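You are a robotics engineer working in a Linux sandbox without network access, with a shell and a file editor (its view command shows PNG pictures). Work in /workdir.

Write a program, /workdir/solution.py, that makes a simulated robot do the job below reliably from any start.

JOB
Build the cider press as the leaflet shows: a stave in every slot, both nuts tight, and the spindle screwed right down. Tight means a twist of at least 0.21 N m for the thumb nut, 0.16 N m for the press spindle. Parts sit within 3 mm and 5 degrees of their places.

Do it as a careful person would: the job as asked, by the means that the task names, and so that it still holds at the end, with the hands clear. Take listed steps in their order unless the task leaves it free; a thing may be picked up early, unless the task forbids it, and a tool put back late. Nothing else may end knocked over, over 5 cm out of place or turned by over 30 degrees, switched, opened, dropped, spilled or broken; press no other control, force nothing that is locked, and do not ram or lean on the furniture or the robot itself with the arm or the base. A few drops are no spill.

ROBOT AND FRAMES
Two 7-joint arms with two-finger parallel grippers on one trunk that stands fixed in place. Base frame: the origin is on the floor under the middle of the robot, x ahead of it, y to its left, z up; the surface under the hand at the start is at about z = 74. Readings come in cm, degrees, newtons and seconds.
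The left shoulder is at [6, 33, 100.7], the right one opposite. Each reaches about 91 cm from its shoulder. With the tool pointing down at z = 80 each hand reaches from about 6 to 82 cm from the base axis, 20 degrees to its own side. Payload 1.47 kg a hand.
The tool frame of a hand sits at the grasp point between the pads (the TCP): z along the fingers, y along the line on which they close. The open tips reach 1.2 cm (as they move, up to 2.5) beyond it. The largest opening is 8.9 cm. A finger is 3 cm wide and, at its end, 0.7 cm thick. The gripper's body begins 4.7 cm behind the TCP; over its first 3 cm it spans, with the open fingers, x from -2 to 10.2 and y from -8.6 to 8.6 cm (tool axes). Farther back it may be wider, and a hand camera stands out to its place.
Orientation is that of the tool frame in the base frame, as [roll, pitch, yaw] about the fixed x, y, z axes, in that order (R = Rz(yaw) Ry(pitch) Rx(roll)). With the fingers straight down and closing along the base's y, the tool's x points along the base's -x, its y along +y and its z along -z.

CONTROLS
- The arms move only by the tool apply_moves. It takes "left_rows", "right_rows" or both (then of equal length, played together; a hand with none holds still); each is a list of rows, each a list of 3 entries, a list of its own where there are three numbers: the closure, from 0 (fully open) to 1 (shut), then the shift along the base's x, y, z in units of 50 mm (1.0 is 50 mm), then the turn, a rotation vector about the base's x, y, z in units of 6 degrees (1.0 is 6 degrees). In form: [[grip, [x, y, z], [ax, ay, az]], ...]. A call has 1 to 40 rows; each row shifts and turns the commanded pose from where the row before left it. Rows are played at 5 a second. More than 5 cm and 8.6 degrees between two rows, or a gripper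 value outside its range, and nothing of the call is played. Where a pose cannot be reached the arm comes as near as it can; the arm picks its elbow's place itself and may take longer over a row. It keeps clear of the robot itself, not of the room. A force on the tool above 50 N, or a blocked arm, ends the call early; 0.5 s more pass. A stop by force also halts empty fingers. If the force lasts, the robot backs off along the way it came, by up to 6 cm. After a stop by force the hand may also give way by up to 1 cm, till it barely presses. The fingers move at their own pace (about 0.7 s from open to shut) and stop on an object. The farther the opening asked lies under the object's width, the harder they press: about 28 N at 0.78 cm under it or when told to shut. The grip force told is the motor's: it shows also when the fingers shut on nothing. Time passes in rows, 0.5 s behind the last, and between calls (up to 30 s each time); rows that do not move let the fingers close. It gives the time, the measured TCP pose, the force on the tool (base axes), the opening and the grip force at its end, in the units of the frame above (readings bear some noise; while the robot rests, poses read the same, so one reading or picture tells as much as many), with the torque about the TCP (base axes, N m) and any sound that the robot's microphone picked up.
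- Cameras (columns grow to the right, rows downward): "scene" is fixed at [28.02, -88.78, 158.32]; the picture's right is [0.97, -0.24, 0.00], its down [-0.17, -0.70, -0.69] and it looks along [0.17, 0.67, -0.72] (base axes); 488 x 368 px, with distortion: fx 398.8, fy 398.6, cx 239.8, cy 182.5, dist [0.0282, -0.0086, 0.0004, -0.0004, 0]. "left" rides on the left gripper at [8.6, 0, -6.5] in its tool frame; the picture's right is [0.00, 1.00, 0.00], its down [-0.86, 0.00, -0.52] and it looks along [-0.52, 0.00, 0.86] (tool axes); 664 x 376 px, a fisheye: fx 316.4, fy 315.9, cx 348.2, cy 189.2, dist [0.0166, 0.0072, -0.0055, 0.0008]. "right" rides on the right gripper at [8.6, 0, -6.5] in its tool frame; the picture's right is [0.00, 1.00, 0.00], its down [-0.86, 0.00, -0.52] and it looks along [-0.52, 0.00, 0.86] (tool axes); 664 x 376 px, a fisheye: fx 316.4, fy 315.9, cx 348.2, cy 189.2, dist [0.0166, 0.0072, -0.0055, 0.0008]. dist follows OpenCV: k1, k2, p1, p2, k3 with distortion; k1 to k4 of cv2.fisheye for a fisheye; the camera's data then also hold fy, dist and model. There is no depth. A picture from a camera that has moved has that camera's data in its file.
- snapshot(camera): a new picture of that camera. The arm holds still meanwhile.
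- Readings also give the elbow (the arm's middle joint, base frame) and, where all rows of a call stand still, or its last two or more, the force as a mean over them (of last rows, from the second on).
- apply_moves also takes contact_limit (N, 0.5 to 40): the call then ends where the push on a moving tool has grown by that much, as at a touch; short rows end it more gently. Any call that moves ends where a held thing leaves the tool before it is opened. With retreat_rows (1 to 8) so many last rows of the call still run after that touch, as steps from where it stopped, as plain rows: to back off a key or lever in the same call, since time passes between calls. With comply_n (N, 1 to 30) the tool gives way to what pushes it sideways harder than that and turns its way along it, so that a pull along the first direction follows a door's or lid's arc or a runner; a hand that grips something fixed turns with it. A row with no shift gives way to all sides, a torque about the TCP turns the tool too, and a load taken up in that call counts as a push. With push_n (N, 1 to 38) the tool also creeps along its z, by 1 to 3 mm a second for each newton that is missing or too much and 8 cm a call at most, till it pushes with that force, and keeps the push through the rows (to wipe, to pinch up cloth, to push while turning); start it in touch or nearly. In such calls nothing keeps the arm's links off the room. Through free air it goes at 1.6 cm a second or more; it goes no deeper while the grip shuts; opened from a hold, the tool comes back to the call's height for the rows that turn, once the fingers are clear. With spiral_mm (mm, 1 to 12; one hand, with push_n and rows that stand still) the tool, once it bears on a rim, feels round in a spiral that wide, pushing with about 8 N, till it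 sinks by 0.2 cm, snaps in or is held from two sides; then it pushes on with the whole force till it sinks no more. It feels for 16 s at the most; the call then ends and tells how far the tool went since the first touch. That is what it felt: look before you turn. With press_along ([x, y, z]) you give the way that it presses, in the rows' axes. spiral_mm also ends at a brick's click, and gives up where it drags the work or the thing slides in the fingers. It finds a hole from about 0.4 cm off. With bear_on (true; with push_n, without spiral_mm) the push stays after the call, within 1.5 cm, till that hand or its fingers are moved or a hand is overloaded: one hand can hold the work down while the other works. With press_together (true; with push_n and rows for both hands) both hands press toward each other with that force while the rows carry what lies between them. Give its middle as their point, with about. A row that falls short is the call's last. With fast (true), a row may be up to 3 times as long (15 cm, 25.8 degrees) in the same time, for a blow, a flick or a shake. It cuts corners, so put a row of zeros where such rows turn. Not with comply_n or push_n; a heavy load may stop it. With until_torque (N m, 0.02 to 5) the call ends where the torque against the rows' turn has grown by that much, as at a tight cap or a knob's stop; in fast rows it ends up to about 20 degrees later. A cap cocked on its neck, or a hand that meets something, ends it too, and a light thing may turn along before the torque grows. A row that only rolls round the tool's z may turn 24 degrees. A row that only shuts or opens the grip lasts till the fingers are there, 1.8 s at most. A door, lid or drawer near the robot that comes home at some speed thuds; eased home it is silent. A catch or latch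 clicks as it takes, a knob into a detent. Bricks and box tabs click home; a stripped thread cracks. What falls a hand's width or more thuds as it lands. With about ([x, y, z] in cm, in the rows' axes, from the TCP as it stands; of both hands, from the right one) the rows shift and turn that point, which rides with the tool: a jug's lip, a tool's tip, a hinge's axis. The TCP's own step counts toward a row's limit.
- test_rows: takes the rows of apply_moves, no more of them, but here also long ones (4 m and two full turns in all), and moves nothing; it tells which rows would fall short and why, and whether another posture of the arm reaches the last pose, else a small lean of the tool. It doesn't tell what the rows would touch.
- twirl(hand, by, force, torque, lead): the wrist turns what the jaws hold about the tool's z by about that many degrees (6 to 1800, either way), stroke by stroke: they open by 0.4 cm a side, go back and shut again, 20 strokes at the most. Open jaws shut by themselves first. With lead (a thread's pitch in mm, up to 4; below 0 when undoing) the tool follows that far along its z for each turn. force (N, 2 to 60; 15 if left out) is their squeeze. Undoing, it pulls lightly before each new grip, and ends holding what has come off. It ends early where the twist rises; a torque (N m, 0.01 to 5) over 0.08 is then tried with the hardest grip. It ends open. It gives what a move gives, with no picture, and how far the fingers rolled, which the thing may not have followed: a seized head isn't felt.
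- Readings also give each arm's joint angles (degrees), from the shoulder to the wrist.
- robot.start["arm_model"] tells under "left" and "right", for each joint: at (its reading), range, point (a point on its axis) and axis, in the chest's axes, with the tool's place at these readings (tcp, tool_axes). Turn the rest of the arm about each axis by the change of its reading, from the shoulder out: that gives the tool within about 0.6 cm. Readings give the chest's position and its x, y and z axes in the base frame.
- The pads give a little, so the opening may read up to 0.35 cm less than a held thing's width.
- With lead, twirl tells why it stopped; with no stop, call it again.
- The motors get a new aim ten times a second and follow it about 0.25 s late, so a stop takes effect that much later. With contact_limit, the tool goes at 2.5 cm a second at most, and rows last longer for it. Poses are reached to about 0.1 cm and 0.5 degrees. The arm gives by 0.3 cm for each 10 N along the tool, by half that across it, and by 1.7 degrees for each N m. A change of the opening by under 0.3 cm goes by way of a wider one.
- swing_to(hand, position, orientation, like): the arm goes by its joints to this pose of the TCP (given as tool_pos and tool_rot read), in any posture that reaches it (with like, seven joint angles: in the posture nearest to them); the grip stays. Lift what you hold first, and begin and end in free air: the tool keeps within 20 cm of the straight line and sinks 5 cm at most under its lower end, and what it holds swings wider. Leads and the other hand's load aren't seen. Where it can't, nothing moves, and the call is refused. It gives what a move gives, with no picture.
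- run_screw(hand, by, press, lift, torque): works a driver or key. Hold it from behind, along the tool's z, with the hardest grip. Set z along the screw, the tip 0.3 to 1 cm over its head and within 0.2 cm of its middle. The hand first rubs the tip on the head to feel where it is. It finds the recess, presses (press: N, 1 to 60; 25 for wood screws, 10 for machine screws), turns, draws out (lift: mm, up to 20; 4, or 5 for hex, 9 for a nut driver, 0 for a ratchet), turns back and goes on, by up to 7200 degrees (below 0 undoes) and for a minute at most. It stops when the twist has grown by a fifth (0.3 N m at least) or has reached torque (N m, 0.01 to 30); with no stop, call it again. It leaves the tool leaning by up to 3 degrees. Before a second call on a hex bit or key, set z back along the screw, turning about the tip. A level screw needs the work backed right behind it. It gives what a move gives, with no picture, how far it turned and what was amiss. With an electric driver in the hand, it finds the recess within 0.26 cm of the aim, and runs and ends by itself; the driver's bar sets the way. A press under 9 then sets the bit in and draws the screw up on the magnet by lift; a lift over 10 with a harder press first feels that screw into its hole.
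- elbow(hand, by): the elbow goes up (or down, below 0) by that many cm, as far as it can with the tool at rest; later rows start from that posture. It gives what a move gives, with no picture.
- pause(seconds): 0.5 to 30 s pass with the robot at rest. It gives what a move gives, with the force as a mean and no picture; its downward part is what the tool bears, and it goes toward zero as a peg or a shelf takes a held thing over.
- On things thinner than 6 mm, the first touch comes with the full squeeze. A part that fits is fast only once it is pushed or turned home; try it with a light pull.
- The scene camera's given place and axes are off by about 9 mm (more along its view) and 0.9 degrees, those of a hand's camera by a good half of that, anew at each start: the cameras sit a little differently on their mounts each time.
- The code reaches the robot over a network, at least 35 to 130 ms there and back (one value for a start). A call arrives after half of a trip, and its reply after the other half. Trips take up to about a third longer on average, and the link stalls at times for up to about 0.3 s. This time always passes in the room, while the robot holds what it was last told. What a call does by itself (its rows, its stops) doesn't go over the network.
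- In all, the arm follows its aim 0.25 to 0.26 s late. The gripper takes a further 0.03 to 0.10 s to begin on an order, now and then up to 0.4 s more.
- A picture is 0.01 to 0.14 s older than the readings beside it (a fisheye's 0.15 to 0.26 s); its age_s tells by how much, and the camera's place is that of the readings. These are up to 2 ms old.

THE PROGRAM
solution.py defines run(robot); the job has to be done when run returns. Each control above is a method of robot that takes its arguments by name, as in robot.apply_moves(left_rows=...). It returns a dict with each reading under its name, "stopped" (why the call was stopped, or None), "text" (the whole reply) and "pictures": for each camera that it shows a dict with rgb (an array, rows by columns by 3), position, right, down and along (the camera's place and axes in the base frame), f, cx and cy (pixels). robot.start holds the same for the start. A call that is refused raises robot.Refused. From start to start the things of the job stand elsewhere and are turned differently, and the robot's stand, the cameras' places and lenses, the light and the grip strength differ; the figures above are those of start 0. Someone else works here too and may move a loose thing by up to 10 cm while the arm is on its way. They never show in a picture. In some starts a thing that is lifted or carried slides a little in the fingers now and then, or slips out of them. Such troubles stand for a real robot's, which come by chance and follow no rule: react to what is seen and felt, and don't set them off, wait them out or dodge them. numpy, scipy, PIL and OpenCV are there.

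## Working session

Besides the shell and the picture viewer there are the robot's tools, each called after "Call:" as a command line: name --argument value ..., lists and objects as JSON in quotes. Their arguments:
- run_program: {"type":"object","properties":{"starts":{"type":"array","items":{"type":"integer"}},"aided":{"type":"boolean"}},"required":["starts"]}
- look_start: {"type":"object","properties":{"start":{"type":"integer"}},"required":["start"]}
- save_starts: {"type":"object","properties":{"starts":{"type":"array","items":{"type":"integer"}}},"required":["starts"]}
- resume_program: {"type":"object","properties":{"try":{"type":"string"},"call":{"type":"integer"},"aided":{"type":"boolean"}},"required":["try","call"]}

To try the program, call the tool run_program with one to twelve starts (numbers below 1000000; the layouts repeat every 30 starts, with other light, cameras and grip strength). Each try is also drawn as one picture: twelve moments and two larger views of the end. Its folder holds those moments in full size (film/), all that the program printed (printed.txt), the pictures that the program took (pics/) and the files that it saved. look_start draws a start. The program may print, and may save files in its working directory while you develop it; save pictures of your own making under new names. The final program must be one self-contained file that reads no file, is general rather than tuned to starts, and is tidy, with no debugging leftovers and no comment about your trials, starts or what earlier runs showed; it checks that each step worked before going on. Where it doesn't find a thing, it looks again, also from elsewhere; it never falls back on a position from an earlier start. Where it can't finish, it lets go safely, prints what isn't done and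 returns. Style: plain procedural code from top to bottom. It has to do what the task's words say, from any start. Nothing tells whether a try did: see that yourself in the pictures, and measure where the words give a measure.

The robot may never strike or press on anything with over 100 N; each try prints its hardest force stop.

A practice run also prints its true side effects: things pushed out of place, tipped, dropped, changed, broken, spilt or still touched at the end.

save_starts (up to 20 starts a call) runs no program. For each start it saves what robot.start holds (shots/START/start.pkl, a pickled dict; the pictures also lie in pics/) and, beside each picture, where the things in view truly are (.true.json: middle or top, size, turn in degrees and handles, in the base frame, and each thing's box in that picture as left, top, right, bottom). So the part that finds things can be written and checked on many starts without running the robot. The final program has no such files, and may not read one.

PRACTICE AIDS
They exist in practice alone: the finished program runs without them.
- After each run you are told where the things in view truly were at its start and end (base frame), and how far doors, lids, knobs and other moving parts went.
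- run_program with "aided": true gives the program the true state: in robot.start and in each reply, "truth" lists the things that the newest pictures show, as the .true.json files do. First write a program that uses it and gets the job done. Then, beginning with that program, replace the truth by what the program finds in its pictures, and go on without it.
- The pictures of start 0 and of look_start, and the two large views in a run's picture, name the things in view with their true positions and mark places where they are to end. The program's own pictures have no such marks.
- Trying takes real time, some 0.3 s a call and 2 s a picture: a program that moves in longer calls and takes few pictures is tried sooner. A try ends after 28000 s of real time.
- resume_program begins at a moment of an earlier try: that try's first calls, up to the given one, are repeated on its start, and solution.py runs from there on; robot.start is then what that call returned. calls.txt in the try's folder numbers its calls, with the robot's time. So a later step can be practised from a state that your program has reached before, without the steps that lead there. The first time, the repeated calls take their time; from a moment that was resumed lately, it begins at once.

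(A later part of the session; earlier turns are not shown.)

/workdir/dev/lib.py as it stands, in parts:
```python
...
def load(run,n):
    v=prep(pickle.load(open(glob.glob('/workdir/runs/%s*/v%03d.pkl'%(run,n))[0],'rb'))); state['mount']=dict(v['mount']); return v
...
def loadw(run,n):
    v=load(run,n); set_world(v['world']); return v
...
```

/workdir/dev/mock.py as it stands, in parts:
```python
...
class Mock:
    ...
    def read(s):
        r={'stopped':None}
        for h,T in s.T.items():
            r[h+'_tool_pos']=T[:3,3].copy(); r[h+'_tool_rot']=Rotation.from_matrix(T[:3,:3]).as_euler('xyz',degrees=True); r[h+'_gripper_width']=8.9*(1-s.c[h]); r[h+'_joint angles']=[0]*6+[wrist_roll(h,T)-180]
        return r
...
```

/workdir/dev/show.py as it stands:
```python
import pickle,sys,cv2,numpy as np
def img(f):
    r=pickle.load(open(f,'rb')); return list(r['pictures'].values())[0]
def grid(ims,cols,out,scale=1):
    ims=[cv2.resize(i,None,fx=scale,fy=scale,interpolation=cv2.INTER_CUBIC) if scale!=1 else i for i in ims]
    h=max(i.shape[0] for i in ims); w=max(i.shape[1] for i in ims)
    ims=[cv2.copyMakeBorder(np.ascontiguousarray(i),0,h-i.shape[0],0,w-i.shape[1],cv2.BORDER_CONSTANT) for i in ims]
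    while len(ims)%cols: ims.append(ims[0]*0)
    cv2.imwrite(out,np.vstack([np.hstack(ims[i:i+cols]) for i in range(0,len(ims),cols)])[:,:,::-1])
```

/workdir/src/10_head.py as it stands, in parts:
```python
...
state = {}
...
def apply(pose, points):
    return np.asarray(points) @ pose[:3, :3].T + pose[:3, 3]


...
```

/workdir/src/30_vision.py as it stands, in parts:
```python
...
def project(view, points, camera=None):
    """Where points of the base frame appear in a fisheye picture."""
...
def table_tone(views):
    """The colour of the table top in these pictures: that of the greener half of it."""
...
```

```bash
cd /workdir && cat src/90_run.py
```

```text
# ---------------------------------------------------------------- the job

def install(kind, goal, thread=None):
    """Brings a part of this kind to the goal, and screws it down if it has a thread. Mishaps are put right."""
    loose = [thing for thing in state['things'] if thing['kind'] == kind and thing['status'] != 'installed']
    for _ in range(24):
        missing = [thing for thing in state['things'] if thing['status'] == 'missing']
        placed = [part for part in loose if sits(part, goal)]
        try:
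            if state['held']:
                set_down(*state['held'])
            elif missing:
                search(missing[0])
            elif not placed:
                choice = choose(loose, goal)
                if choice:
                    carry(choice)
                else:
                    drag(loose)
            else:
                if thread:
                    screw(placed[0], *thread)
                placed[0]['status'] = 'installed'
                return placed[0]
        except Mishap as mishap:
            print('Trying again, as %s.' % mishap)
            dev_note('MISHAP', mishap)  # DEV
    raise Trouble('the %s is not in its place after many tries' % kind)


def fill_slots(base):
    """Puts a stave in every slot, the far ones first. Then each is checked from all round, and put back if gone."""
    slots = [base @ turn(z=30 * k) @ shift(6, 0, 3) @ turn(z=90) for k in range(12)]
    filled = [(slot, install('stave', slot)) for slot in sorted(slots, key=lambda slot: -slot[0, 3])]
    views = views_round(nearer_hand(base[:3, 3]), apply(base, [0, 0, 10]), 24)
    dev_note('BASKET', len(views), [round(support(IN_PRESS['stave'], stave['pose'], views, known_besides(stave)), 2) for _, stave in filled])  # DEV
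    for slot, stave in filled:
        if support(IN_PRESS['stave'], stave['pose'], views, known_besides(stave)) < .35:
            stave['status'] = 'missing'
            install('stave', slot)


def build(undone):
    """The leaflet's steps in their order; each is struck off the list once it is done."""
    base = state['base']['pose']
    plate = install('plate', base @ shift(z=DECK))
    undone.remove('plate')
    install('spacer', plate['pose'] @ shift(z=1.43))
    undone.remove('spacer')
    install('thrust block', plate['pose'] @ shift(z=4.45))
    undone.remove('thrust block')
    fill_slots(base)
    undone.remove('staves')
    install('hoop', base @ shift(z=11.55))
    undone.remove('hoop')
    install('beam', base @ shift(z=15) @ turn(z=90))
    undone.remove('beam')
    for side in 1, -1:
        install('nut', base @ shift(0, side * POST, 18), (TABLE + 17.25, .125, .3))
    undone.remove('nuts')
    install('spindle', base @ shift(z=SPINDLE_START), (TABLE + 12.72, .4, .24))
    undone.remove('spindle')


def clear_away():
    """Lets go of whatever is still held, on the table if that can be reached, and takes the hands aside."""
    for hand in list(state['held']):
        with contextlib.suppress(Trouble):
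            set_down(hand)
        if state['held'].pop(hand, None):
            with contextlib.suppress(Trouble):
                rise(hand, TABLE - tool_pose(hand)[2, 3], step=.5, contact_limit=TOUCH)
                set_fingers(hand, opening(hand) + NARROW_GAP)
    for hand in list(state['out']):
        with contextlib.suppress(Trouble):
            park(hand)


def run(robot):
    state.clear()
    state.update(robot=robot, now=dict(robot.start), things=[], base=None, held={}, aim={}, out=set(HANDS),
                 closure=dict.fromkeys(HANDS, 0.), mount=dict.fromkeys(HANDS, CAMERA_MOUNT),
                 table=(np.zeros(2), np.zeros(2)), random=np.random.default_rng(0))
    for hand in HANDS:
        add_thing('arm base', shift(*shoulder(hand)[:2], TABLE))
    undone = ['plate', 'spacer', 'thrust block', 'staves', 'hoop', 'beam', 'nuts', 'spindle']
    try:
        survey()
        pickle.dump(dev_world(), open('world.pkl', 'wb'))  # DEV
        build(undone)
        print('The press is built.')
        dev_side_view()  # DEV
    except Trouble as trouble:
        print('Stopping, as %s. Not done: %s.' % (trouble, ', '.join(undone)))
        dev_note('TROUBLE', trouble)  # DEV
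    clear_away()
```

```bash
cd /workdir && cat dev/sv2.py dev/sv.py dev/lib.py dev/build.py src/05_dev.txt; ls runs/033_start355 | head -50; ls runs | tail -15; nproc
```

```text
# verbose survey replay
exec(open('/workdir/dev/lib.py').read())
dz=float(sys.argv[1]); d=sys.argv[2]
r=d.split('/')[-1]; V=[load(r,n) for n in range(1,19)]
try: w=pickle.load(open(d+'/world.pkl','rb'))
except OSError: w=None
def overview(n=0): return [dict(v) for v in V[:8]]
def views_round(hand,c,n): return [v for v in V[8:] if v['hand']==hand] if w else []
true=(w or V[-1])['mount']
print('true mounts',[six(inv(CAMERA_MOUNT)@m) for m in true.values()])
state.clear(); state.update(things=[],base=None,out=set(HANDS),mount={h:CAMERA_MOUNT@shift(z=-dz*np.sign((inv(CAMERA_MOUNT)@true[h])[2,3])) for h in HANDS})
for hand in HANDS: add_thing('arm base', shift(*shoulder(hand)[:2], TABLE))
_adj=adjust
def adjust(*a,**k):
    _adj(*a,**k)
    if k.get('mounts'): print('   mount err',[six(inv(true[h])@m) for h,m in state['mount'].items()], 'n views',len(a[1]), six(a[0][0]['pose']))
try: survey()
except Trouble as e: print(r,e)
if w: print([(t['kind'],np.r_[t['pose'][:2,3],rotvec(t['pose'])[2]]) for t in w['things'][2:15]])
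# replays surveys: python3 dev/sv.py dz runs...
exec(open('/workdir/dev/lib.py').read())
def dev_note(*a): pass
dz=float(sys.argv[1])
for d in sys.argv[2:]:
    r=d.split('/')[-1]; V=[load(r,n) for n in range(1,19)]
    try: w=pickle.load(open(d+'/world.pkl','rb'))
    except OSError: w=None
    turns=[]
    def overview(n=0):
        turns.append(n); return [dict(v) for v in V[:8]]
    def views_round(hand,c,n): return [v for v in V[8:] if v['hand']==hand] if w else []
    state.clear(); state.update(things=[],base=None,out=set(HANDS),mount={h:CAMERA_MOUNT@shift(z=-dz*np.sign((inv(CAMERA_MOUNT)@(w or V[-1])['mount'][h])[2,3]))@nudge(np.random.normal(size=6)*[.3,.3,0,.3,.3,.3]*(dz>0)) for h in HANDS})
    for hand in HANDS: add_thing('arm base', shift(*shoulder(hand)[:2], TABLE))
    t0=time.time()
    try: survey()
    except Trouble as e: print(r,e,flush=True); continue
    L=[t for t in landmarks() if t['kind']!='stave']
    for t in L:
        if t['kind']=='rack': t['model']=SHAPES['rack']
    err=w and max(min(np.linalg.norm((t['pose']-o['pose'])[:3,3]) for o in w['things'] if o['kind']==t['kind']) for t in L)
    print(r,turns,len(L),'worst',np.round(err or 0,2),'least support %.2f'%min(support(t['model'],t['pose'],V[:8]) for t in L),[round((inv(CAMERA_MOUNT)@m)[2,3],2) for m in state['mount'].values()],'%.0fs'%(time.time()-t0),flush=True)
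import sys,glob,pickle,time
import numpy as np
from scipy.optimize import least_squares
np.set_printoptions(precision=2,suppress=True,linewidth=200)
for f in sorted(glob.glob('/workdir/src/*.py')): exec(compile(open(f).read(),f,'exec'))
def dev_note(*a): print(*a)
def dev_keep(v): pass
np.set_printoptions(legacy='1.25')
sys.path.insert(0,'/workdir/dev')
from show import grid
NOM=shift(8.6,0,-6.5)@turn(z=90)@turn(x=-31.13)
def prep(v):
    v['tone']=(16*np.sqrt(v['rgb'].astype(np.float32)+4)).astype(np.float32); return v
def old(f):
    r=pickle.load(open('/workdir/runs/'+f+'.pkl','rb')); h,p=list(r['pictures'].items())[0]
    t=shift(*r[h+'_tool_pos']); t[:3,:3]=Rotation.from_euler('xyz',r[h+'_tool_rot'],degrees=True).as_matrix()
    return prep(dict(p,hand=h,tool=t,width=r[h+'_gripper_width']))
def mount0():
    mr,br,ml,bl=pickle.load(open('/workdir/dev/cal2.pkl','rb')); mr=[-.38,-.19,-.49,-.01,-.22,.3]; state['mount']={'left':NOM@nudge(ml),'right':NOM@nudge(mr)}
def draw(v,model,pose,size=150,sc=3):
    P,px,n,off,seen=match_edges(v,model,pose,2); uv=project(v,apply(pose,P))
    c=project(v,apply(pose,model['middle'])) if not len(uv) else uv.mean(0); h=size//2
    m=np.clip(c,[h,h],[664-h,376-h]).astype(int)-h
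    im=v['rgb'].copy(); im[clear_pixels(v)<.5]=im[clear_pixels(v)<.5]*.6+[0,0,70]
    im=cv2.resize(im[m[1]:m[1]+size,m[0]:m[0]+size],None,fx=sc,fy=sc,interpolation=cv2.INTER_CUBIC)
    for p,o,s in zip((uv-m+.5)*sc-.5,off,seen): cv2.circle(im,tuple(np.round(p).astype(int)),1,(0,0,255) if s and abs(o)<1 else (255,0,255),-1)
    return im
def six(T): return np.r_[T[:3,3],rotvec(T)]
def load(run,n):
    v=prep(pickle.load(open(glob.glob('/workdir/runs/%s*/v%03d.pkl'%(run,n))[0],'rb'))); state['mount']=dict(v['mount']); return v
def set_world(w):
    T=[dict(t) for t in w['things']]
    for t in T:
        t['model']=SHAPES[t['kind']] if t['kind']!='rack' else rack_shape([])
        if 'rack' in t and isinstance(t['rack'],int): t['rack']=T[t['rack']]
    state.update(things=T,base=([t for t in T if t['kind']=='base']+[None])[0],mount=dict(w['mount']),held={h:T[i] for h,i in w['held'].items()},closure=dict(w['closure']),out=set(w['out']))
    state['table tone']=w['tone']
    fill(w)
def loadw(run,n):
    v=load(run,n); set_world(v['world']); return v
def fill(w):
    for t in state['things']: t.setdefault('status', 'installed' if 'home' in t else 'standing')
    P = np.concatenate([apply(t['pose'], t['model']['edges'][:, 0])[:, :2] for t in state['things'] if t['kind'] not in ('arm base', 'leaflet', 'stave')])
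    state['table'] = w.get('table') or (P.min(0), P.max(0)); state['random'] = np.random.default_rng(0)
def dev_truth(*a): pass
def dev_six(T): return six(T)
import glob,sys,re
final=len(sys.argv)>1 and sys.argv[1]=='final'
parts=[open(f).read() for f in sorted(glob.glob('/workdir/src/*.py'))]
if not final: parts.insert(1,open('/workdir/src/05_dev.txt').read())
s='\n\n\n'.join(p.strip('\n') for p in parts)+'\n'
if final: s=''.join(l for l in s.splitlines(True) if '# DEV' not in l)
else: s=s.replace("    state['now'].update(reply)\n","    state['now'].update(reply)\n    state['calls'] = state.get('calls', 0) + 1\n")
open('/workdir/solution.py','w').write(s); compile(s,'s','exec'); print(len(s.splitlines()),'lines')

import pickle, os
np.set_printoptions(precision=2, suppress=True, linewidth=250, legacy='1.25')
_views = []
def dev_note(*words):
    with open('log.txt', 'a') as f:
        print('[%d %.0fs]' % (state.get('calls', 0), state['now'].get('time_s', 0)), *words, file=f)
def dev_six(pose):
    return np.r_[pose[:3, 3], rotvec(pose)]
def dev_world():
    def plain(t):
        return {k: ([i for i, o in enumerate(state['things']) if o is v][0]) if k == 'rack' else v for k, v in t.items() if k != 'model'}
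    return dict(things=[plain(t) for t in state['things']], mount=dict(state['mount']), tone=state.get('table tone'),
                held={h: [i for i, o in enumerate(state['things']) if o is p][0] for h, p in state['held'].items()},
                closure=dict(state['closure']), out=set(state['out']), table=state['table'])
def dev_keep(view):
    _views.append(1)
    pickle.dump(dict(view, mount=dict(state['mount']), world=dev_world(), truth=state['now'].get('truth')), open('v%03d.pkl' % len(_views), 'wb'))
    dev_note('picture', len(_views))
def dev_truth(part, expected):
    T = [t for t in state['now'].get('truth') or [] if part['kind'].split()[0] in t['name']]
    if T:
        m = apply(expected, [0, 0, {'thrust block': 1.6}.get(part['kind'], part['model']['edges'][:, 0, 2].max() / 2)])
        t = min(T, key=lambda t: np.linalg.norm(np.array(t['centre']) - m))
        dev_note('   truth', part['kind'], t['centre'], 'off', (np.array(t['centre']) - m), 'tilt', t.get('tilt'))
def dev_side_view():
    hand = list(state['out'])[0]
    set_fingers(hand, 0)
    centre = apply(state['base']['pose'], [0, 0, 12.5])
    heights, points = height_map(2.), np.concatenate(hand_points(0))
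    for distance, pitch in itertools.product((18, 21, 24), (38, 30)):
        tool = pointing_down(0, pitch)
        tool = shift(*(centre - apply(tool @ CAMERA_MOUNT, [0, -.25 * distance, distance]))) @ tool
        dev_note('side', distance, pitch, spare_reach(hand, tool), lift_needed(heights, tool, points), wrist_roll(hand, tool))
        if spare_reach(hand, tool) > 1 and lift_needed(heights, tool, points) < 0 and 15 < wrist_roll(hand, tool) < 345:
            with contextlib.suppress(Mishap):
                travel(hand, tool)
                look(hand)
            break
calls.txt
film
film.png
log.txt
pics
printed.txt
solution.py
v001.pkl
v002.pkl
v003.pkl
v004.pkl
v005.pkl
v006.pkl
v007.pkl
v008.pkl
v009.pkl
v010.pkl
v011.pkl
v012.pkl
v013.pkl
v014.pkl
v015.pkl
v016.pkl
v017.pkl
v018.pkl
v019.pkl
v020.pkl
v021.pkl
v022.pkl
v023.pkl
v024.pkl
032_start322
032_start326
032_start328
033_start330
033_start332
033_start339
033_start341
033_start343
033_start345
033_start348
033_start351
033_start355
033_start356
033_start358
033_start359
2
```

```bash
cd /workdir && cat > dev/expo.py <<'EOF'
# share of saturated pixels in each camera for all runs
import glob,pickle,numpy as np,os
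from PIL import Image
rows=[]
for d in sorted(glob.glob('runs/0[23]*_start*')):
    out={}
    for n in range(1,9):
        f=d+'/v%03d.pkl'%n
        if not os.path.exists(f): continue
        v=pickle.load(open(f,'rb'))
        if 'rgb' not in v: continue
        im=v['rgb'][60:300,150:520]
        out.setdefault(v['hand'],[]).append([(im.min(2)>=250).mean(),(im.max(2)>=253).mean(),np.median(im[...,1])])
    for h,o in out.items(): rows.append((np.mean(o,0).round(2).tolist(),d,h))
rows.sort(key=lambda r:-r[0][2])
for r in rows[:14]+rows[-6:]: print(r)
print(len(rows))
EOF
python3 dev/expo.py; cat dev/show.py; cat runs/033_start355/log.txt | head -80
```

```text
([0.58, 0.73, 254.0], 'runs/033_start355', 'right')
([0.0, 0.01, 199.0], 'runs/032_start311', 'right')
([0.0, 0.01, 196.0], 'runs/032_start311', 'left')
([0.0, 0.02, 195.5], 'runs/029_start205', 'right')
([0.0, 0.0, 194.75], 'runs/029_start206', 'left')
([0.01, 0.04, 192.75], 'runs/033_start359', 'left')
([0.0, 0.0, 189.5], 'runs/028_start153', 'right')
([0.01, 0.02, 186.5], 'runs/028_start172', 'left')
([0.0, 0.01, 185.0], 'runs/028_start154', 'left')
([0.0, 0.01, 184.5], 'runs/031_start267', 'left')
([0.0, 0.01, 182.0], 'runs/032_start305', 'left')
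([0.0, 0.0, 181.75], 'runs/028_start163', 'left')
([0.01, 0.01, 181.5], 'runs/025_start130', 'right')
([0.0, 0.01, 181.5], 'runs/025_start148', 'right')
([0.0, 0.0, 135.75], 'runs/032_start322', 'left')
([0.0, 0.0, 134.0], 'runs/031_start240', 'right')
([0.0, 0.0, 133.5], 'runs/031_start240', 'left')
([0.0, 0.0, 130.0], 'runs/031_start258', 'left')
([0.0, 0.0, 127.5], 'runs/028_start166', 'right')
([0.0, 0.0, 97.25], 'runs/028_start164', 'left')
157
import pickle,sys,cv2,numpy as np
def img(f):
    r=pickle.load(open(f,'rb')); return list(r['pictures'].values())[0]
def grid(ims,cols,out,scale=1):
    ims=[cv2.resize(i,None,fx=scale,fy=scale,interpolation=cv2.INTER_CUBIC) if scale!=1 else i for i in ims]
    h=max(i.shape[0] for i in ims); w=max(i.shape[1] for i in ims)
    ims=[cv2.copyMakeBorder(np.ascontiguousarray(i),0,h-i.shape[0],0,w-i.shape[1],cv2.BORDER_CONSTANT) for i in ims]
    while len(ims)%cols: ims.append(ims[0]*0)
    cv2.imwrite(out,np.vstack([np.hstack(ims[i:i+cols]) for i in range(0,len(ims),cols)])[:,:,::-1])
[0 0s] park right [43.2, -14.5, -5.1, 114.9, -1.3, 79.5, -141.6]
[2 7s] joints right [-2.8, 16.9, -29.0, 72.4, 8.3, 92.9, -5.4]
[3 9s]    parked [-24.8, 15.1, -0.5, 72.6, 0.2, 92.5, -0.4]
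[6 17s] joints left [12.5, -41.2, -20.8, 134.8, -6.7, 57.4, -14.4]
[7 17s] picture 1
[9 21s] joints left [19.5, 6.6, -28.5, 95.1, 14.5, 52.9, -24.2]
[10 21s] picture 2
[12 25s] joints left [36.4, 10.1, -14.8, 90.3, -4.2, 52.5, 14.2]
[13 25s] picture 3
[15 29s] joints left [45.6, -26.4, -7.2, 126.3, -19.7, 56.1, 36.0]
[16 29s] picture 4
[16 29s] park left [45.6, -26.4, -7.2, 126.3, -19.7, 56.1, 36.0]
[18 34s] joints left [15.5, 22.4, -55.7, 72.2, 18.4, 94.7, -11.5]
[19 36s]    parked [-24.9, 15.0, -0.4, 72.8, 0.2, 92.3, -0.2]
[22 42s] joints right [-16.9, -37.7, 0.1, 134.4, 14.6, 58.8, -31.5]
[23 42s] picture 5
[25 46s] joints right [-13.3, 5.6, 6.5, 95.6, 9.3, 52.0, -21.0]
[26 46s] picture 6
[28 50s] joints right [7.1, 10.3, 18.1, 90.1, -12.3, 53.5, 19.1]
[29 50s] picture 7
[31 54s] joints right [9.8, -28.3, 21.1, 126.5, 0.1, 53.9, 20.8]
[32 54s] picture 8
[32 54s]    deck left 0.9 [53.5  -4.79 73.37  0.    0.   -0.55]
[32 54s]    deck left 0.85 [53.38 -4.48 73.37  0.    0.   -0.29]
[32 54s]    deck left 0.74 [53.49 -4.48 73.12  0.    0.   -0.42]
[32 54s]    deck left 0.88 [53.7  -4.62 73.38  0.    0.   -0.45]
[32 54s]    deck right 0.84 [53.62 -4.75 73.87  0.    0.   -0.34]
[32 54s]    deck right 0.78 [53.39 -4.75 74.13  0.    0.   -0.47]
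[32 54s]    deck right 0.43 [53.8  -3.42 75.25  0.    0.   15.32]
[32 54s]    deck right 0.89 [53.51 -5.09 74.03  0.    0.   -0.27]
[32 54s] find leaflet
[32 54s] find rack
[32 54s]   candidate 0.79 [42.26 19.25 74.    0.    0.   61.34]
[32 54s]   candidate 0.77 [ 42.87 -22.84  74.     0.     0.   -82.54]
[32 54s] find rack
[32 54s]   candidate 0.78 [ 42.83 -22.87  74.     0.     0.   -82.56]
[32 54s] find beam
[32 54s]   candidate 0.83 [54.9  33.14 74.    0.    0.   -1.94]
[32 54s]   candidate 0.62 [57.05 33.06 74.    0.    0.   -1.85]
[32 54s]   candidate 0.59 [52.68 33.21 74.    0.    0.   -1.96]
[32 54s]   candidate 0.5 [59.14 32.99 74.    0.    0.   -1.78]
[32 54s]   candidate 0.43 [65.55 32.8  74.    0.    0.   -1.76]
[32 54s] find hoop
[32 54s]   candidate 0.93 [63.54 14.51 74.    0.    0.   -0.5 ]
[32 54s] find plate
[32 54s]   candidate 0.73 [66.36 -5.25 74.    0.    0.   -0.5 ]
[32 54s] find spindle
[32 54s]   candidate 0.85 [ 63.49 -36.29  74.     0.     0.    -3.24]
[32 54s] find spacer
[32 54s]   candidate 0.93 [ 52.9 -39.6  74.    0.    0.   -0.5]
[32 54s] find thrust block
[32 54s]   candidate 0.85 [ 41.04 -41.78  74.     0.     0.    -0.5 ]
[32 54s]   candidate 0.22 [19.82  8.03 74.    0.    0.   -0.5 ]
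[32 54s]   candidate 0.22 [ 19.82 -28.52  74.     0.     0.    -0.5 ]
[32 54s]   candidate 0.21 [19.82 -7.04 74.    0.    0.   -0.5 ]
[32 54s]   candidate 0.17 [ 19.9  -19.31  74.     0.     0.    -0.5 ]
[32 54s] find nut
[32 54s]   candidate 0.8 [59.82 43.36 74.    0.    0.   -0.5 ]
[32 54s]   candidate 0.85 [46.89 39.04 74.    0.    0.   -0.5 ]
[32 54s] find nut
[32 54s]   candidate 0.81 [59.83 43.35 74.    0.    0.   -0.5 ]
[35 89s] joints right [7.6, -51.7, -7.3, 142.0, -2.1, 61.7, -7.9]
[36 89s] picture 9
[38 94s] joints right [11.6, -4.9, -10.5, 107.8, 4.4, 49.4, -11.2]
[39 94s] picture 10
[41 98s] joints right [25.7, 7.6, 7.2, 92.7, -14.0, 54.4, 28.1]
[42 98s] picture 11
[44 102s] joints right [33.8, -24.4, 13.2, 124.0, -13.0, 57.8, 41.7]
[45 102s] picture 12
[45 102s] park right [33.8, -24.4, 13.2, 124.0, -13.0, 57.8, 41.7]
[47 109s] joints right [5.5, 18.1, -39.8, 72.8, 11.6, 93.1, -7.0]
[48 110s]    parked [-24.5, 15.0, -0.8, 72.8, 0.2, 92.3, -0.1]
[51 116s] joints left [-11.9, -51.1, 4.8, 141.7, 13.7, 63.0, -21.1]
[52 116s] picture 13
[54 119s] joints left [-12.6, -5.0, 12.6, 107.8, 7.4, 49.6, -12.9]
[55 119s] picture 14
[57 124s] joints left [5.3, 8.8, 29.6, 92.1, -18.6, 55.6, 30.7]
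[58 124s] picture 15
[60 127s] joints left [9.5, -28.7, 32.0, 123.8, 0.6, 56.9, 31.0]
[61 127s] picture 16
```

```bash
cd /workdir && cat > /tmp/t.py <<'EOF'
exec(open('/workdir/dev/lib.py').read())
V=[load('033_start355',n) for n in (2,3,5,6,7,8)]
grid([v['rgb'] for v in V],2,'/tmp/a.png')
for v in V: print(v['hand'], table_tone([v]))
EOF
python3 /tmp/t.py; ls shots | wc -l
```

```text
left [190.58 204.86 187.15]
left [184.91 198.86 181.02]
right [257.12 257.29 256.93]
right [256.46 257.13 247.21]
right [256.84 257.19 256.45]
right [256.38 257.16 243.71]
30
```

View /tmp/a.png

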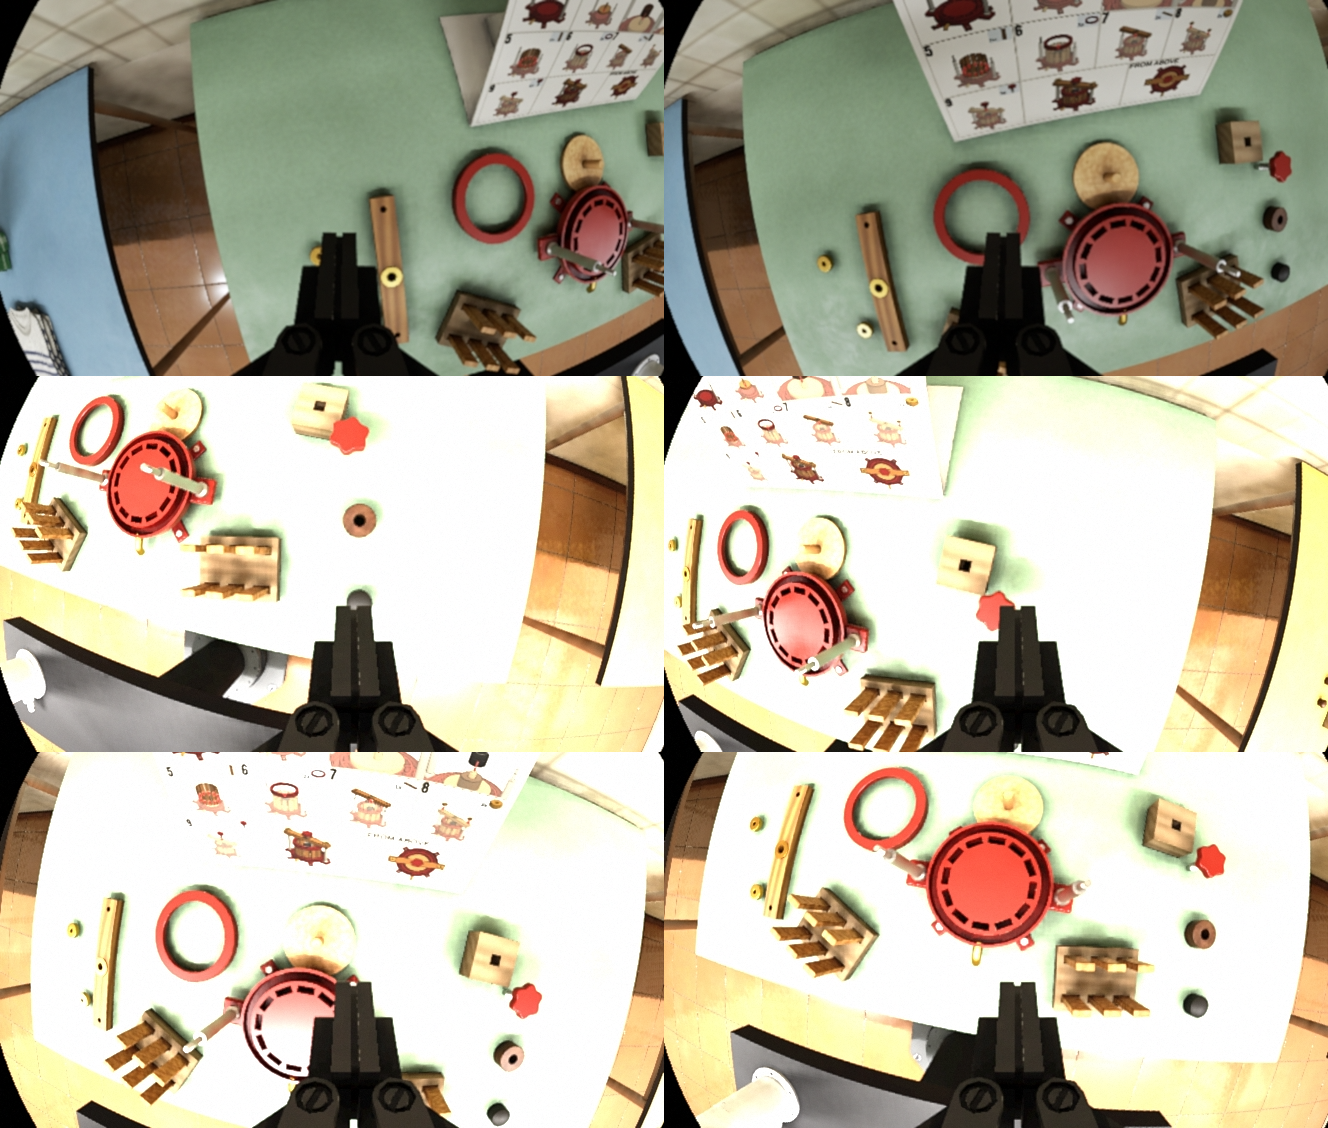

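```bash
cd /workdir && for s in 348 351; do echo == $s; grep -v 'joints\|candidate\|deck\|find \|park' runs/033_start$s/log.txt | sed -n '18,75p' | cut -c1-220; done; sed -n 1,5p runs/033_start348/calls.txt; cat dev/sub.py
```

```text
== 348
[71 149s] picture 18
[71 149s] mounts [array([ 0.21,  0.01, -0.09, -0.9 ,  0.31, -0.59]), array([ 0.08, -0.12, -0.52, -0.25, -0.26, -0.32])]
[71 149s] things [('base', array([43.5 , -5.01,  0.04]), 0.91), ('leaflet', array([67.86,  8.53, -5.33]), 0.64), ('rack', array([ 36.76,  19.46, -72.75]), 0.78), ('rack', array([ 31.5 , -28.93, -78.28]), 0.78), ('beam', 
[71 149s] PLAN plate left 0.8 1.59 1.6 lead 0.0 leans [0, 0] [ 43.5   -5.01  78.8    0.     0.   135.04]
[79 187s] picture 19
[79 187s] sight plate 0.04 [27.24 -4.77 74.    0.    0.   -0.5 ]
[82 192s] picture 20
[82 192s] sight plate 0.01 [27.25 -4.77 74.    0.    0.   -0.5 ]
[82 192s] grip error [-0.06 -0.01 -0.06 -0.1   0.2  -0.2 ]
[83 194s] gripped 1.6 25.3 [3.5, -1.0, 0.1]
[83 194s] DRAW OUT plate [-2.    0.03  0.3 ]
[84 195s] stopped 
[85 198s] MISHAP the plate has slipped out of the fingers
[94 218s] picture 21
[97 222s] picture 22
[100 226s] picture 23
[103 230s] picture 24
[106 234s] picture 25
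[106 234s] hunt scores [0.64 0.64 0.64 0.64 0.64]
[106 234s]    evidence [(269, 1.0), (269, 1.0), (270, 1.0), (271, 1.0), (268, 1.0), (52, -1.0), (56, -1.0), (71, -1.0), (53, -1.0), (68, -1.0), (-199, 1.0), (269, 1.0)]
[106 234s] locate plate 0.94 [27.16 -4.73 74.89] tilt 3.0
[106 234s] PLAN plate left 0.9 1.59 1.6 lead 0.0 leans [3, 0] [ 43.5   -5.01  78.8    0.     0.   135.04]
[115 276s] grip error [ 0.02 -0.    0.   -0.05  0.29 -0.08]
[116 277s] gripped 1.61 24.6 [-1.6, 0.9, 0.1]
[116 277s] DRAW OUT plate [-2.    0.03  0.3 ]
[117 278s] stopped 
[118 281s] MISHAP the plate has slipped out of the fingers
[127 301s] picture 26
[130 305s] picture 27
[133 310s] picture 28
[136 314s] picture 29
[139 318s] picture 30
[139 318s] hunt scores [0.53 0.52 0.52 0.52 0.52]
[139 318s]    evidence [(238, 1.0), (240, 1.0), (235, 1.0), (233, 1.0), (231, 1.0), (35, -1.0), (30, -1.0), (34, -1.0), (34, -1.0), (31, -1.0), (-215, 1.0), (236, 1.0)]
[139 318s] locate plate 0.89 [27.11 -4.64 75.84] tilt 13.8
[139 318s] PLAN plate left 1.1 1.59 1.6 lead 0.0 leans [14, 0] [ 43.5   -5.01  78.8    0.     0.   135.04]
[148 356s] grip error [ 0.03  0.01  0.01 -0.03 -0.02  0.01]
[149 358s] gripped 1.64 25.0 [-0.5, 0.2, -0.5]
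[149 358s] DRAW OUT plate [-2.    0.04  0.3 ]
[150 359s] stopped 
[155 367s]    ease 0 [-0.03 -0.01  0.05] [ 0.08 -0.06  0.16]
[156 369s] stopped 
[156 369s] slide -0.01 [0.2, -0.3, 0.5] [-0.04, -0.02, 0.02]
[159 373s] picture 31
[159 373s] check plate 0.87 [-0.06  0.04  0.    0.    0.   -0.  ]
[159 373s] PLAN spacer right 1.3 4.8 1.6 lead 4.7 leans [10, 10] [  43.52   -5.08   80.23   -0.     -0.   -149.96]
[167 390s] picture 32
[167 390s] sight spacer 0.07 [ 47.64 -30.33  74.     0.     0.    -0.5 ]
[170 395s] picture 33
[170 395s] sight spacer 0.05 [ 47.59 -30.33  74.     0.     0.    -0.5 ]
[170 395s] grip error [-0.02 -0.03  0.02 -0.05  0.1  -0.3 ]
[171 397s] gripped 4.45 24.6 [1.0, -0.2, -0.1]
[176 407s]    ease 0 [0.01 0.01 0.03] [ 0.09  0.05 -0.06]
[178 417s] stopped 
[178 417s] slide -0.01 [-0.2, 0.2, 0.3] [-0.08, 0.02, -0.01]
[181 421s] picture 34
[181 421s] check spacer 0.76 [0.07 0.   0.   0.   0.   0.  ]
[181 421s] PLAN thrust block right 0.4 3.75 1.6 lead 1.7 leans [0, 0] [  43.52   -5.08   83.25   -0.     -0.   -149.96]
== 351
[68 141s] picture 18
[68 141s] mounts [array([-0.23,  0.46,  0.86,  0.34,  0.17, -1.02]), array([-0.09, -0.1 , -0.13, -0.59, -0.25, -0.1 ])]
[68 141s] things [('base', array([48.5 , -0.01,  0.05]), 0.92), ('leaflet', array([ 72.96,   5.25, -10.38]), 0.32), ('rack', array([ 43.23, -22.27,  70.05]), 0.8), ('rack', array([38.93, 19.97, 72.27]), 0.78), ('beam', a
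[68 141s] PLAN plate left 0.8 1.59 1.6 lead 0.0 leans [0, 0] [ 48.5   -0.01  78.8    0.     0.   135.05]
[72 167s] picture 19
[72 167s] sight plate 0.04 [33.68 -3.47 74.    0.    0.   -0.5 ]
[75 172s] picture 20
[75 172s] sight plate 0.03 [33.66 -3.5  74.    0.    0.   -0.5 ]
[75 172s] grip error [-0.    0.03  0.   -0.2   0.1   0.2 ]
[76 174s] gripped 1.56 28.3 [0.6, 0.6, -0.6]
[76 174s] DRAW OUT plate [-1.76 -0.94  0.3 ]
[77 175s] stopped 
[78 178s] MISHAP the plate has slipped out of the fingers
[84 187s] picture 21
[87 191s] picture 22
[90 195s] picture 23
[93 199s] picture 24
[96 202s] picture 25
[96 202s] hunt scores [0.68 0.68 0.68 0.67 0.67]
[96 202s]    evidence [(261, 1.0), (256, 1.0), (255, 1.0), (256, 1.0), (261, 1.0), (60, -1.0), (48, -1.0), (51, -1.0), (56, -1.0), (64, -1.0), (-187, 1.0), (259, 1.0)]
[96 202s] locate plate 0.94 [33.56 -3.5  75.14] tilt 6.3
[96 202s] review spacer 2.3 0.89
[96 202s] PLAN plate left 0.9 1.59 1.6 lead 0.0 leans [6, 0] [ 48.5   -0.01  78.8    0.     0.   135.05]
[101 228s] grip error [ 0.02  0.08 -0.    0.11 -0.06 -0.  ]
[102 230s] gripped 1.58 27.6 [-2.9, 1.2, 0.0]
[102 230s] DRAW OUT plate [-1.95 -0.45  0.3 ]
[103 231s] stopped 
[110 241s]    ease 0 [-0.06 -0.03 -0.04] [ 0.04  0.18 -0.15]
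[111 244s] stopped 
[111 244s] slide 0.08 [0.1, 0.1, 1.7] [-0.04, -0.05, 0.0]
[114 247s] picture 26
[114 247s] check plate 0.89 [ 0.11 -0.01  0.    0.    0.    0.  ]
[114 247s] PLAN spacer left 0.9 4.8 1.6 lead 4.7 leans [10, 10] [ 48.42   0.07  80.23   0.     0.   135.05]
[119 255s] picture 27
[119 255s] sight spacer 0.04 [ 28.86 -16.53  74.     0.     0.    -0.5 ]
[122 260s] picture 28
[122 260s] sight spacer 0.05 [ 28.85 -16.49  74.     0.     0.    -0.5 ]
[122 260s] grip error [-0.   -0.03  0.01  0.08 -0.2  -0.1 ]
[123 262s] gripped 4.77 27.8 [0.1, 1.1, 0.5]
[130 272s]    ease 0 [-0.02  0.07  0.03] [0.14 0.   0.13]
[132 282s] stopped 
[132 282s] slide 0.0 [0.0, -0.3, 0.5] [-0.04, 0.01, 0.01]
[135 286s] picture 29
[135 286s] check spacer 0.8 [ 0.06 -0.07  0.    0.    0.    0.  ]
[135 286s] PLAN thrust block right 1.3 3.75 1.6 lead 1.7 leans [0, 0] [  48.42    0.07   83.25   -0.     -0.   -134.95]
[143 303s] picture 30
[143 303s] sight thrust block 0.05 [ 49.03 -41.83  74.     0.     0.    -0.5 ]
[146 308s] picture 31
[146 308s] sight thrust block 0.04 [ 49.01 -41.87  74.     0.     0.    -0.5 ]
[146 308s] grip error [-0.07  0.01 -0.   -0.3   0.    0.  ]
[147 310s] gripped 3.77 28.0 [0.5, 0.7, 0.9]
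[152 320s]    ease 0 [ 0.04 -0.04  0.04] [-0.07 -0.21 -0.05]
[153 325s] stopped 
[153 325s] slide -0.05 [0.4, 0.4, -1.6] [-0.01, 0.01, -0.01]
[156 329s] picture 32
[156 329s] check thrust block 0.85 [ 0.05  0.09  0.    0.    0.   -0.  ]
[156 329s] PLAN stave right 0.4 1.0 1.6 lead 1.8 leans [0, 0] [ 54.5   -0.01  77.     0.     0.   -89.95]
[161 338s] picture 33
1 6.0 s apply_moves
2 7.4 s apply_moves
3 9.1 s swing_to
4 15.1 s apply_moves
5 16.5 s apply_moves
def sub(f,a,b):
    f='/workdir/src/'+f; s=open(f).read(); assert s.count(a)==1,(f,a,s.count(a)); open(f,'w').write(s.replace(a,b))
def between(f,a,b,new):
    f='/workdir/src/'+f; s=open(f).read(); assert s.count(a)==1,(f,a,s.count(a)); i=s.index(a); j=s.index(b,i); open(f,'w').write(s[:i]+new+s[j:])
```

```bash
cd /workdir && cat > /tmp/t.py <<'EOF'
exec(open('/workdir/dev/lib.py').read())
ims=[]
for r,ns in (('033_start348',(20,21,22,23,24,25,26,27,28,29,30)),('033_start351',(20,21,22,23,24,25))):
  for n in ns:
    v=loadw(r,n)
    c=project(v,apply(state['base']['pose'],[-12,0,2]))
    m=np.clip(c,[60,60],[604,316]).astype(int)-60
    ims.append(cv2.resize(v['rgb'][m[1]:m[1]+120,m[0]:m[0]+120],None,fx=2.3,fy=2.3,interpolation=cv2.INTER_CUBIC))
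grid(ims,6,'/tmp/a.png')
EOF
python3 /tmp/t.py; cat shots/18/pics/*scene.true.json | head -c 2500; ls shots/18 shots/18/pics
```

```text
{"time_s": 0.0, "things": [{"name": "oak stave", "centre": [32.8, 22.4, 79.8], "size": [2.4, 1.0, 9.6], "yaw": -73.0, "tilt": 0, "foot_top_z": [75.0, 84.6], "box": [154, 209, 171, 224]}, {"name": "oak stave", "centre": [34.0, 18.6, 79.8], "size": [2.4, 1.0, 9.6], "yaw": -73.0, "tilt": 0, "foot_top_z": [75.0, 84.6], "box": [171, 201, 186, 217]}, {"name": "oak stave", "centre": [35.2, 14.8, 79.8], "size": [2.4, 1.0, 9.6], "yaw": -73.0, "tilt": 0, "foot_top_z": [75.0, 84.6], "box": [186, 192, 200, 210]}, {"name": "oak stave", "centre": [38.3, 24.1, 79.8], "size": [2.4, 1.0, 9.6], "yaw": -73.0, "tilt": 0, "foot_top_z": [75.0, 84.6], "box": [144, 187, 160, 203]}, {"name": "oak stave", "centre": [39.5, 20.3, 79.8], "size": [2.4, 1.0, 9.6], "yaw": -73.0, "tilt": 0, "foot_top_z": [75.0, 84.6], "box": [160, 178, 176, 196]}, {"name": "oak stave", "centre": [40.7, 16.5, 79.8], "size": [2.4, 1.0, 9.6], "yaw": -73.0, "tilt": 0, "foot_top_z": [75.0, 84.6], "box": [176, 171, 190, 189]}, {"name": "oak stave", "centre": [27.8, -25.6, 79.8], "size": [2.4, 1.0, 9.6], "yaw": -78.0, "tilt": 0, "foot_top_z": [75.0, 84.6], "box": [359, 192, 379, 209]}, {"name": "oak stave", "centre": [28.6, -29.5, 79.8], "size": [2.4, 1.0, 9.6], "yaw": -78.0, "tilt": 0, "foot_top_z": [75.0, 84.6], "box": [375, 187, 394, 203]}, {"name": "oak stave", "centre": [29.4, -33.5, 79.8], "size": [2.4, 1.0, 9.6], "yaw": -78.0, "tilt": 0, "foot_top_z": [75.0, 84.6], "box": [389, 180, 410, 197]}, {"name": "oak stave", "centre": [33.5, -24.5, 79.8], "size": [2.4, 1.0, 9.6], "yaw": -78.0, "tilt": 0, "foot_top_z": [75.0, 84.6], "box": [349, 170, 367, 187]}, {"name": "oak stave", "centre":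 [34.3, -28.4, 79.8], "size": [2.4, 1.0, 9.6], "yaw": -78.0, "tilt": 0, "foot_top_z": [75.0, 84.6], "box": [364, 164, 383, 182]}, {"name": "oak stave", "centre": [35.1, -32.3, 79.8], "size": [2.4, 1.0, 9.6], "yaw": -78.0, "tilt": 0, "foot_top_z": [75.0, 84.6], "box": [378, 158, 398, 176]}, {"name": "pressing plate", "centre": [27.3, -4.7, 77.1], "size": [10.5, 10.5, 6.0], "yaw": -106.0, "tilt": 2, "foot_top_z": [73.9, 80.3], "box": [259, 202, 302, 246]}, {"name": "spacer block", "centre": [47.6, -30.3, 75.5], "size": [4.8, 4.8, 3.0], "yaw": -33.0, "tilt": 0, "foot_top_z": [74.0, 77.0], "box": [351, 118, 373, 139]}, {"name": "iron thrust block", "centre": [53.3, -18.7, 75.6], "size": [3.8, 3.8, 3.2], "yaw": 155.0, "tilt": 0, "foot_top_z": [74.0, 77.2], "box": [305, 112, 321, 125]}, {"name": "basket hoop", "centre": [55.8, 20.6,shots/18:
pics
start.pkl

shots/18/pics:
000_left.json
000_left.png
000_left.true.json
000_right.json
000_right.png
000_right.true.json
000_scene.json
000_scene.png
000_scene.true.json
```

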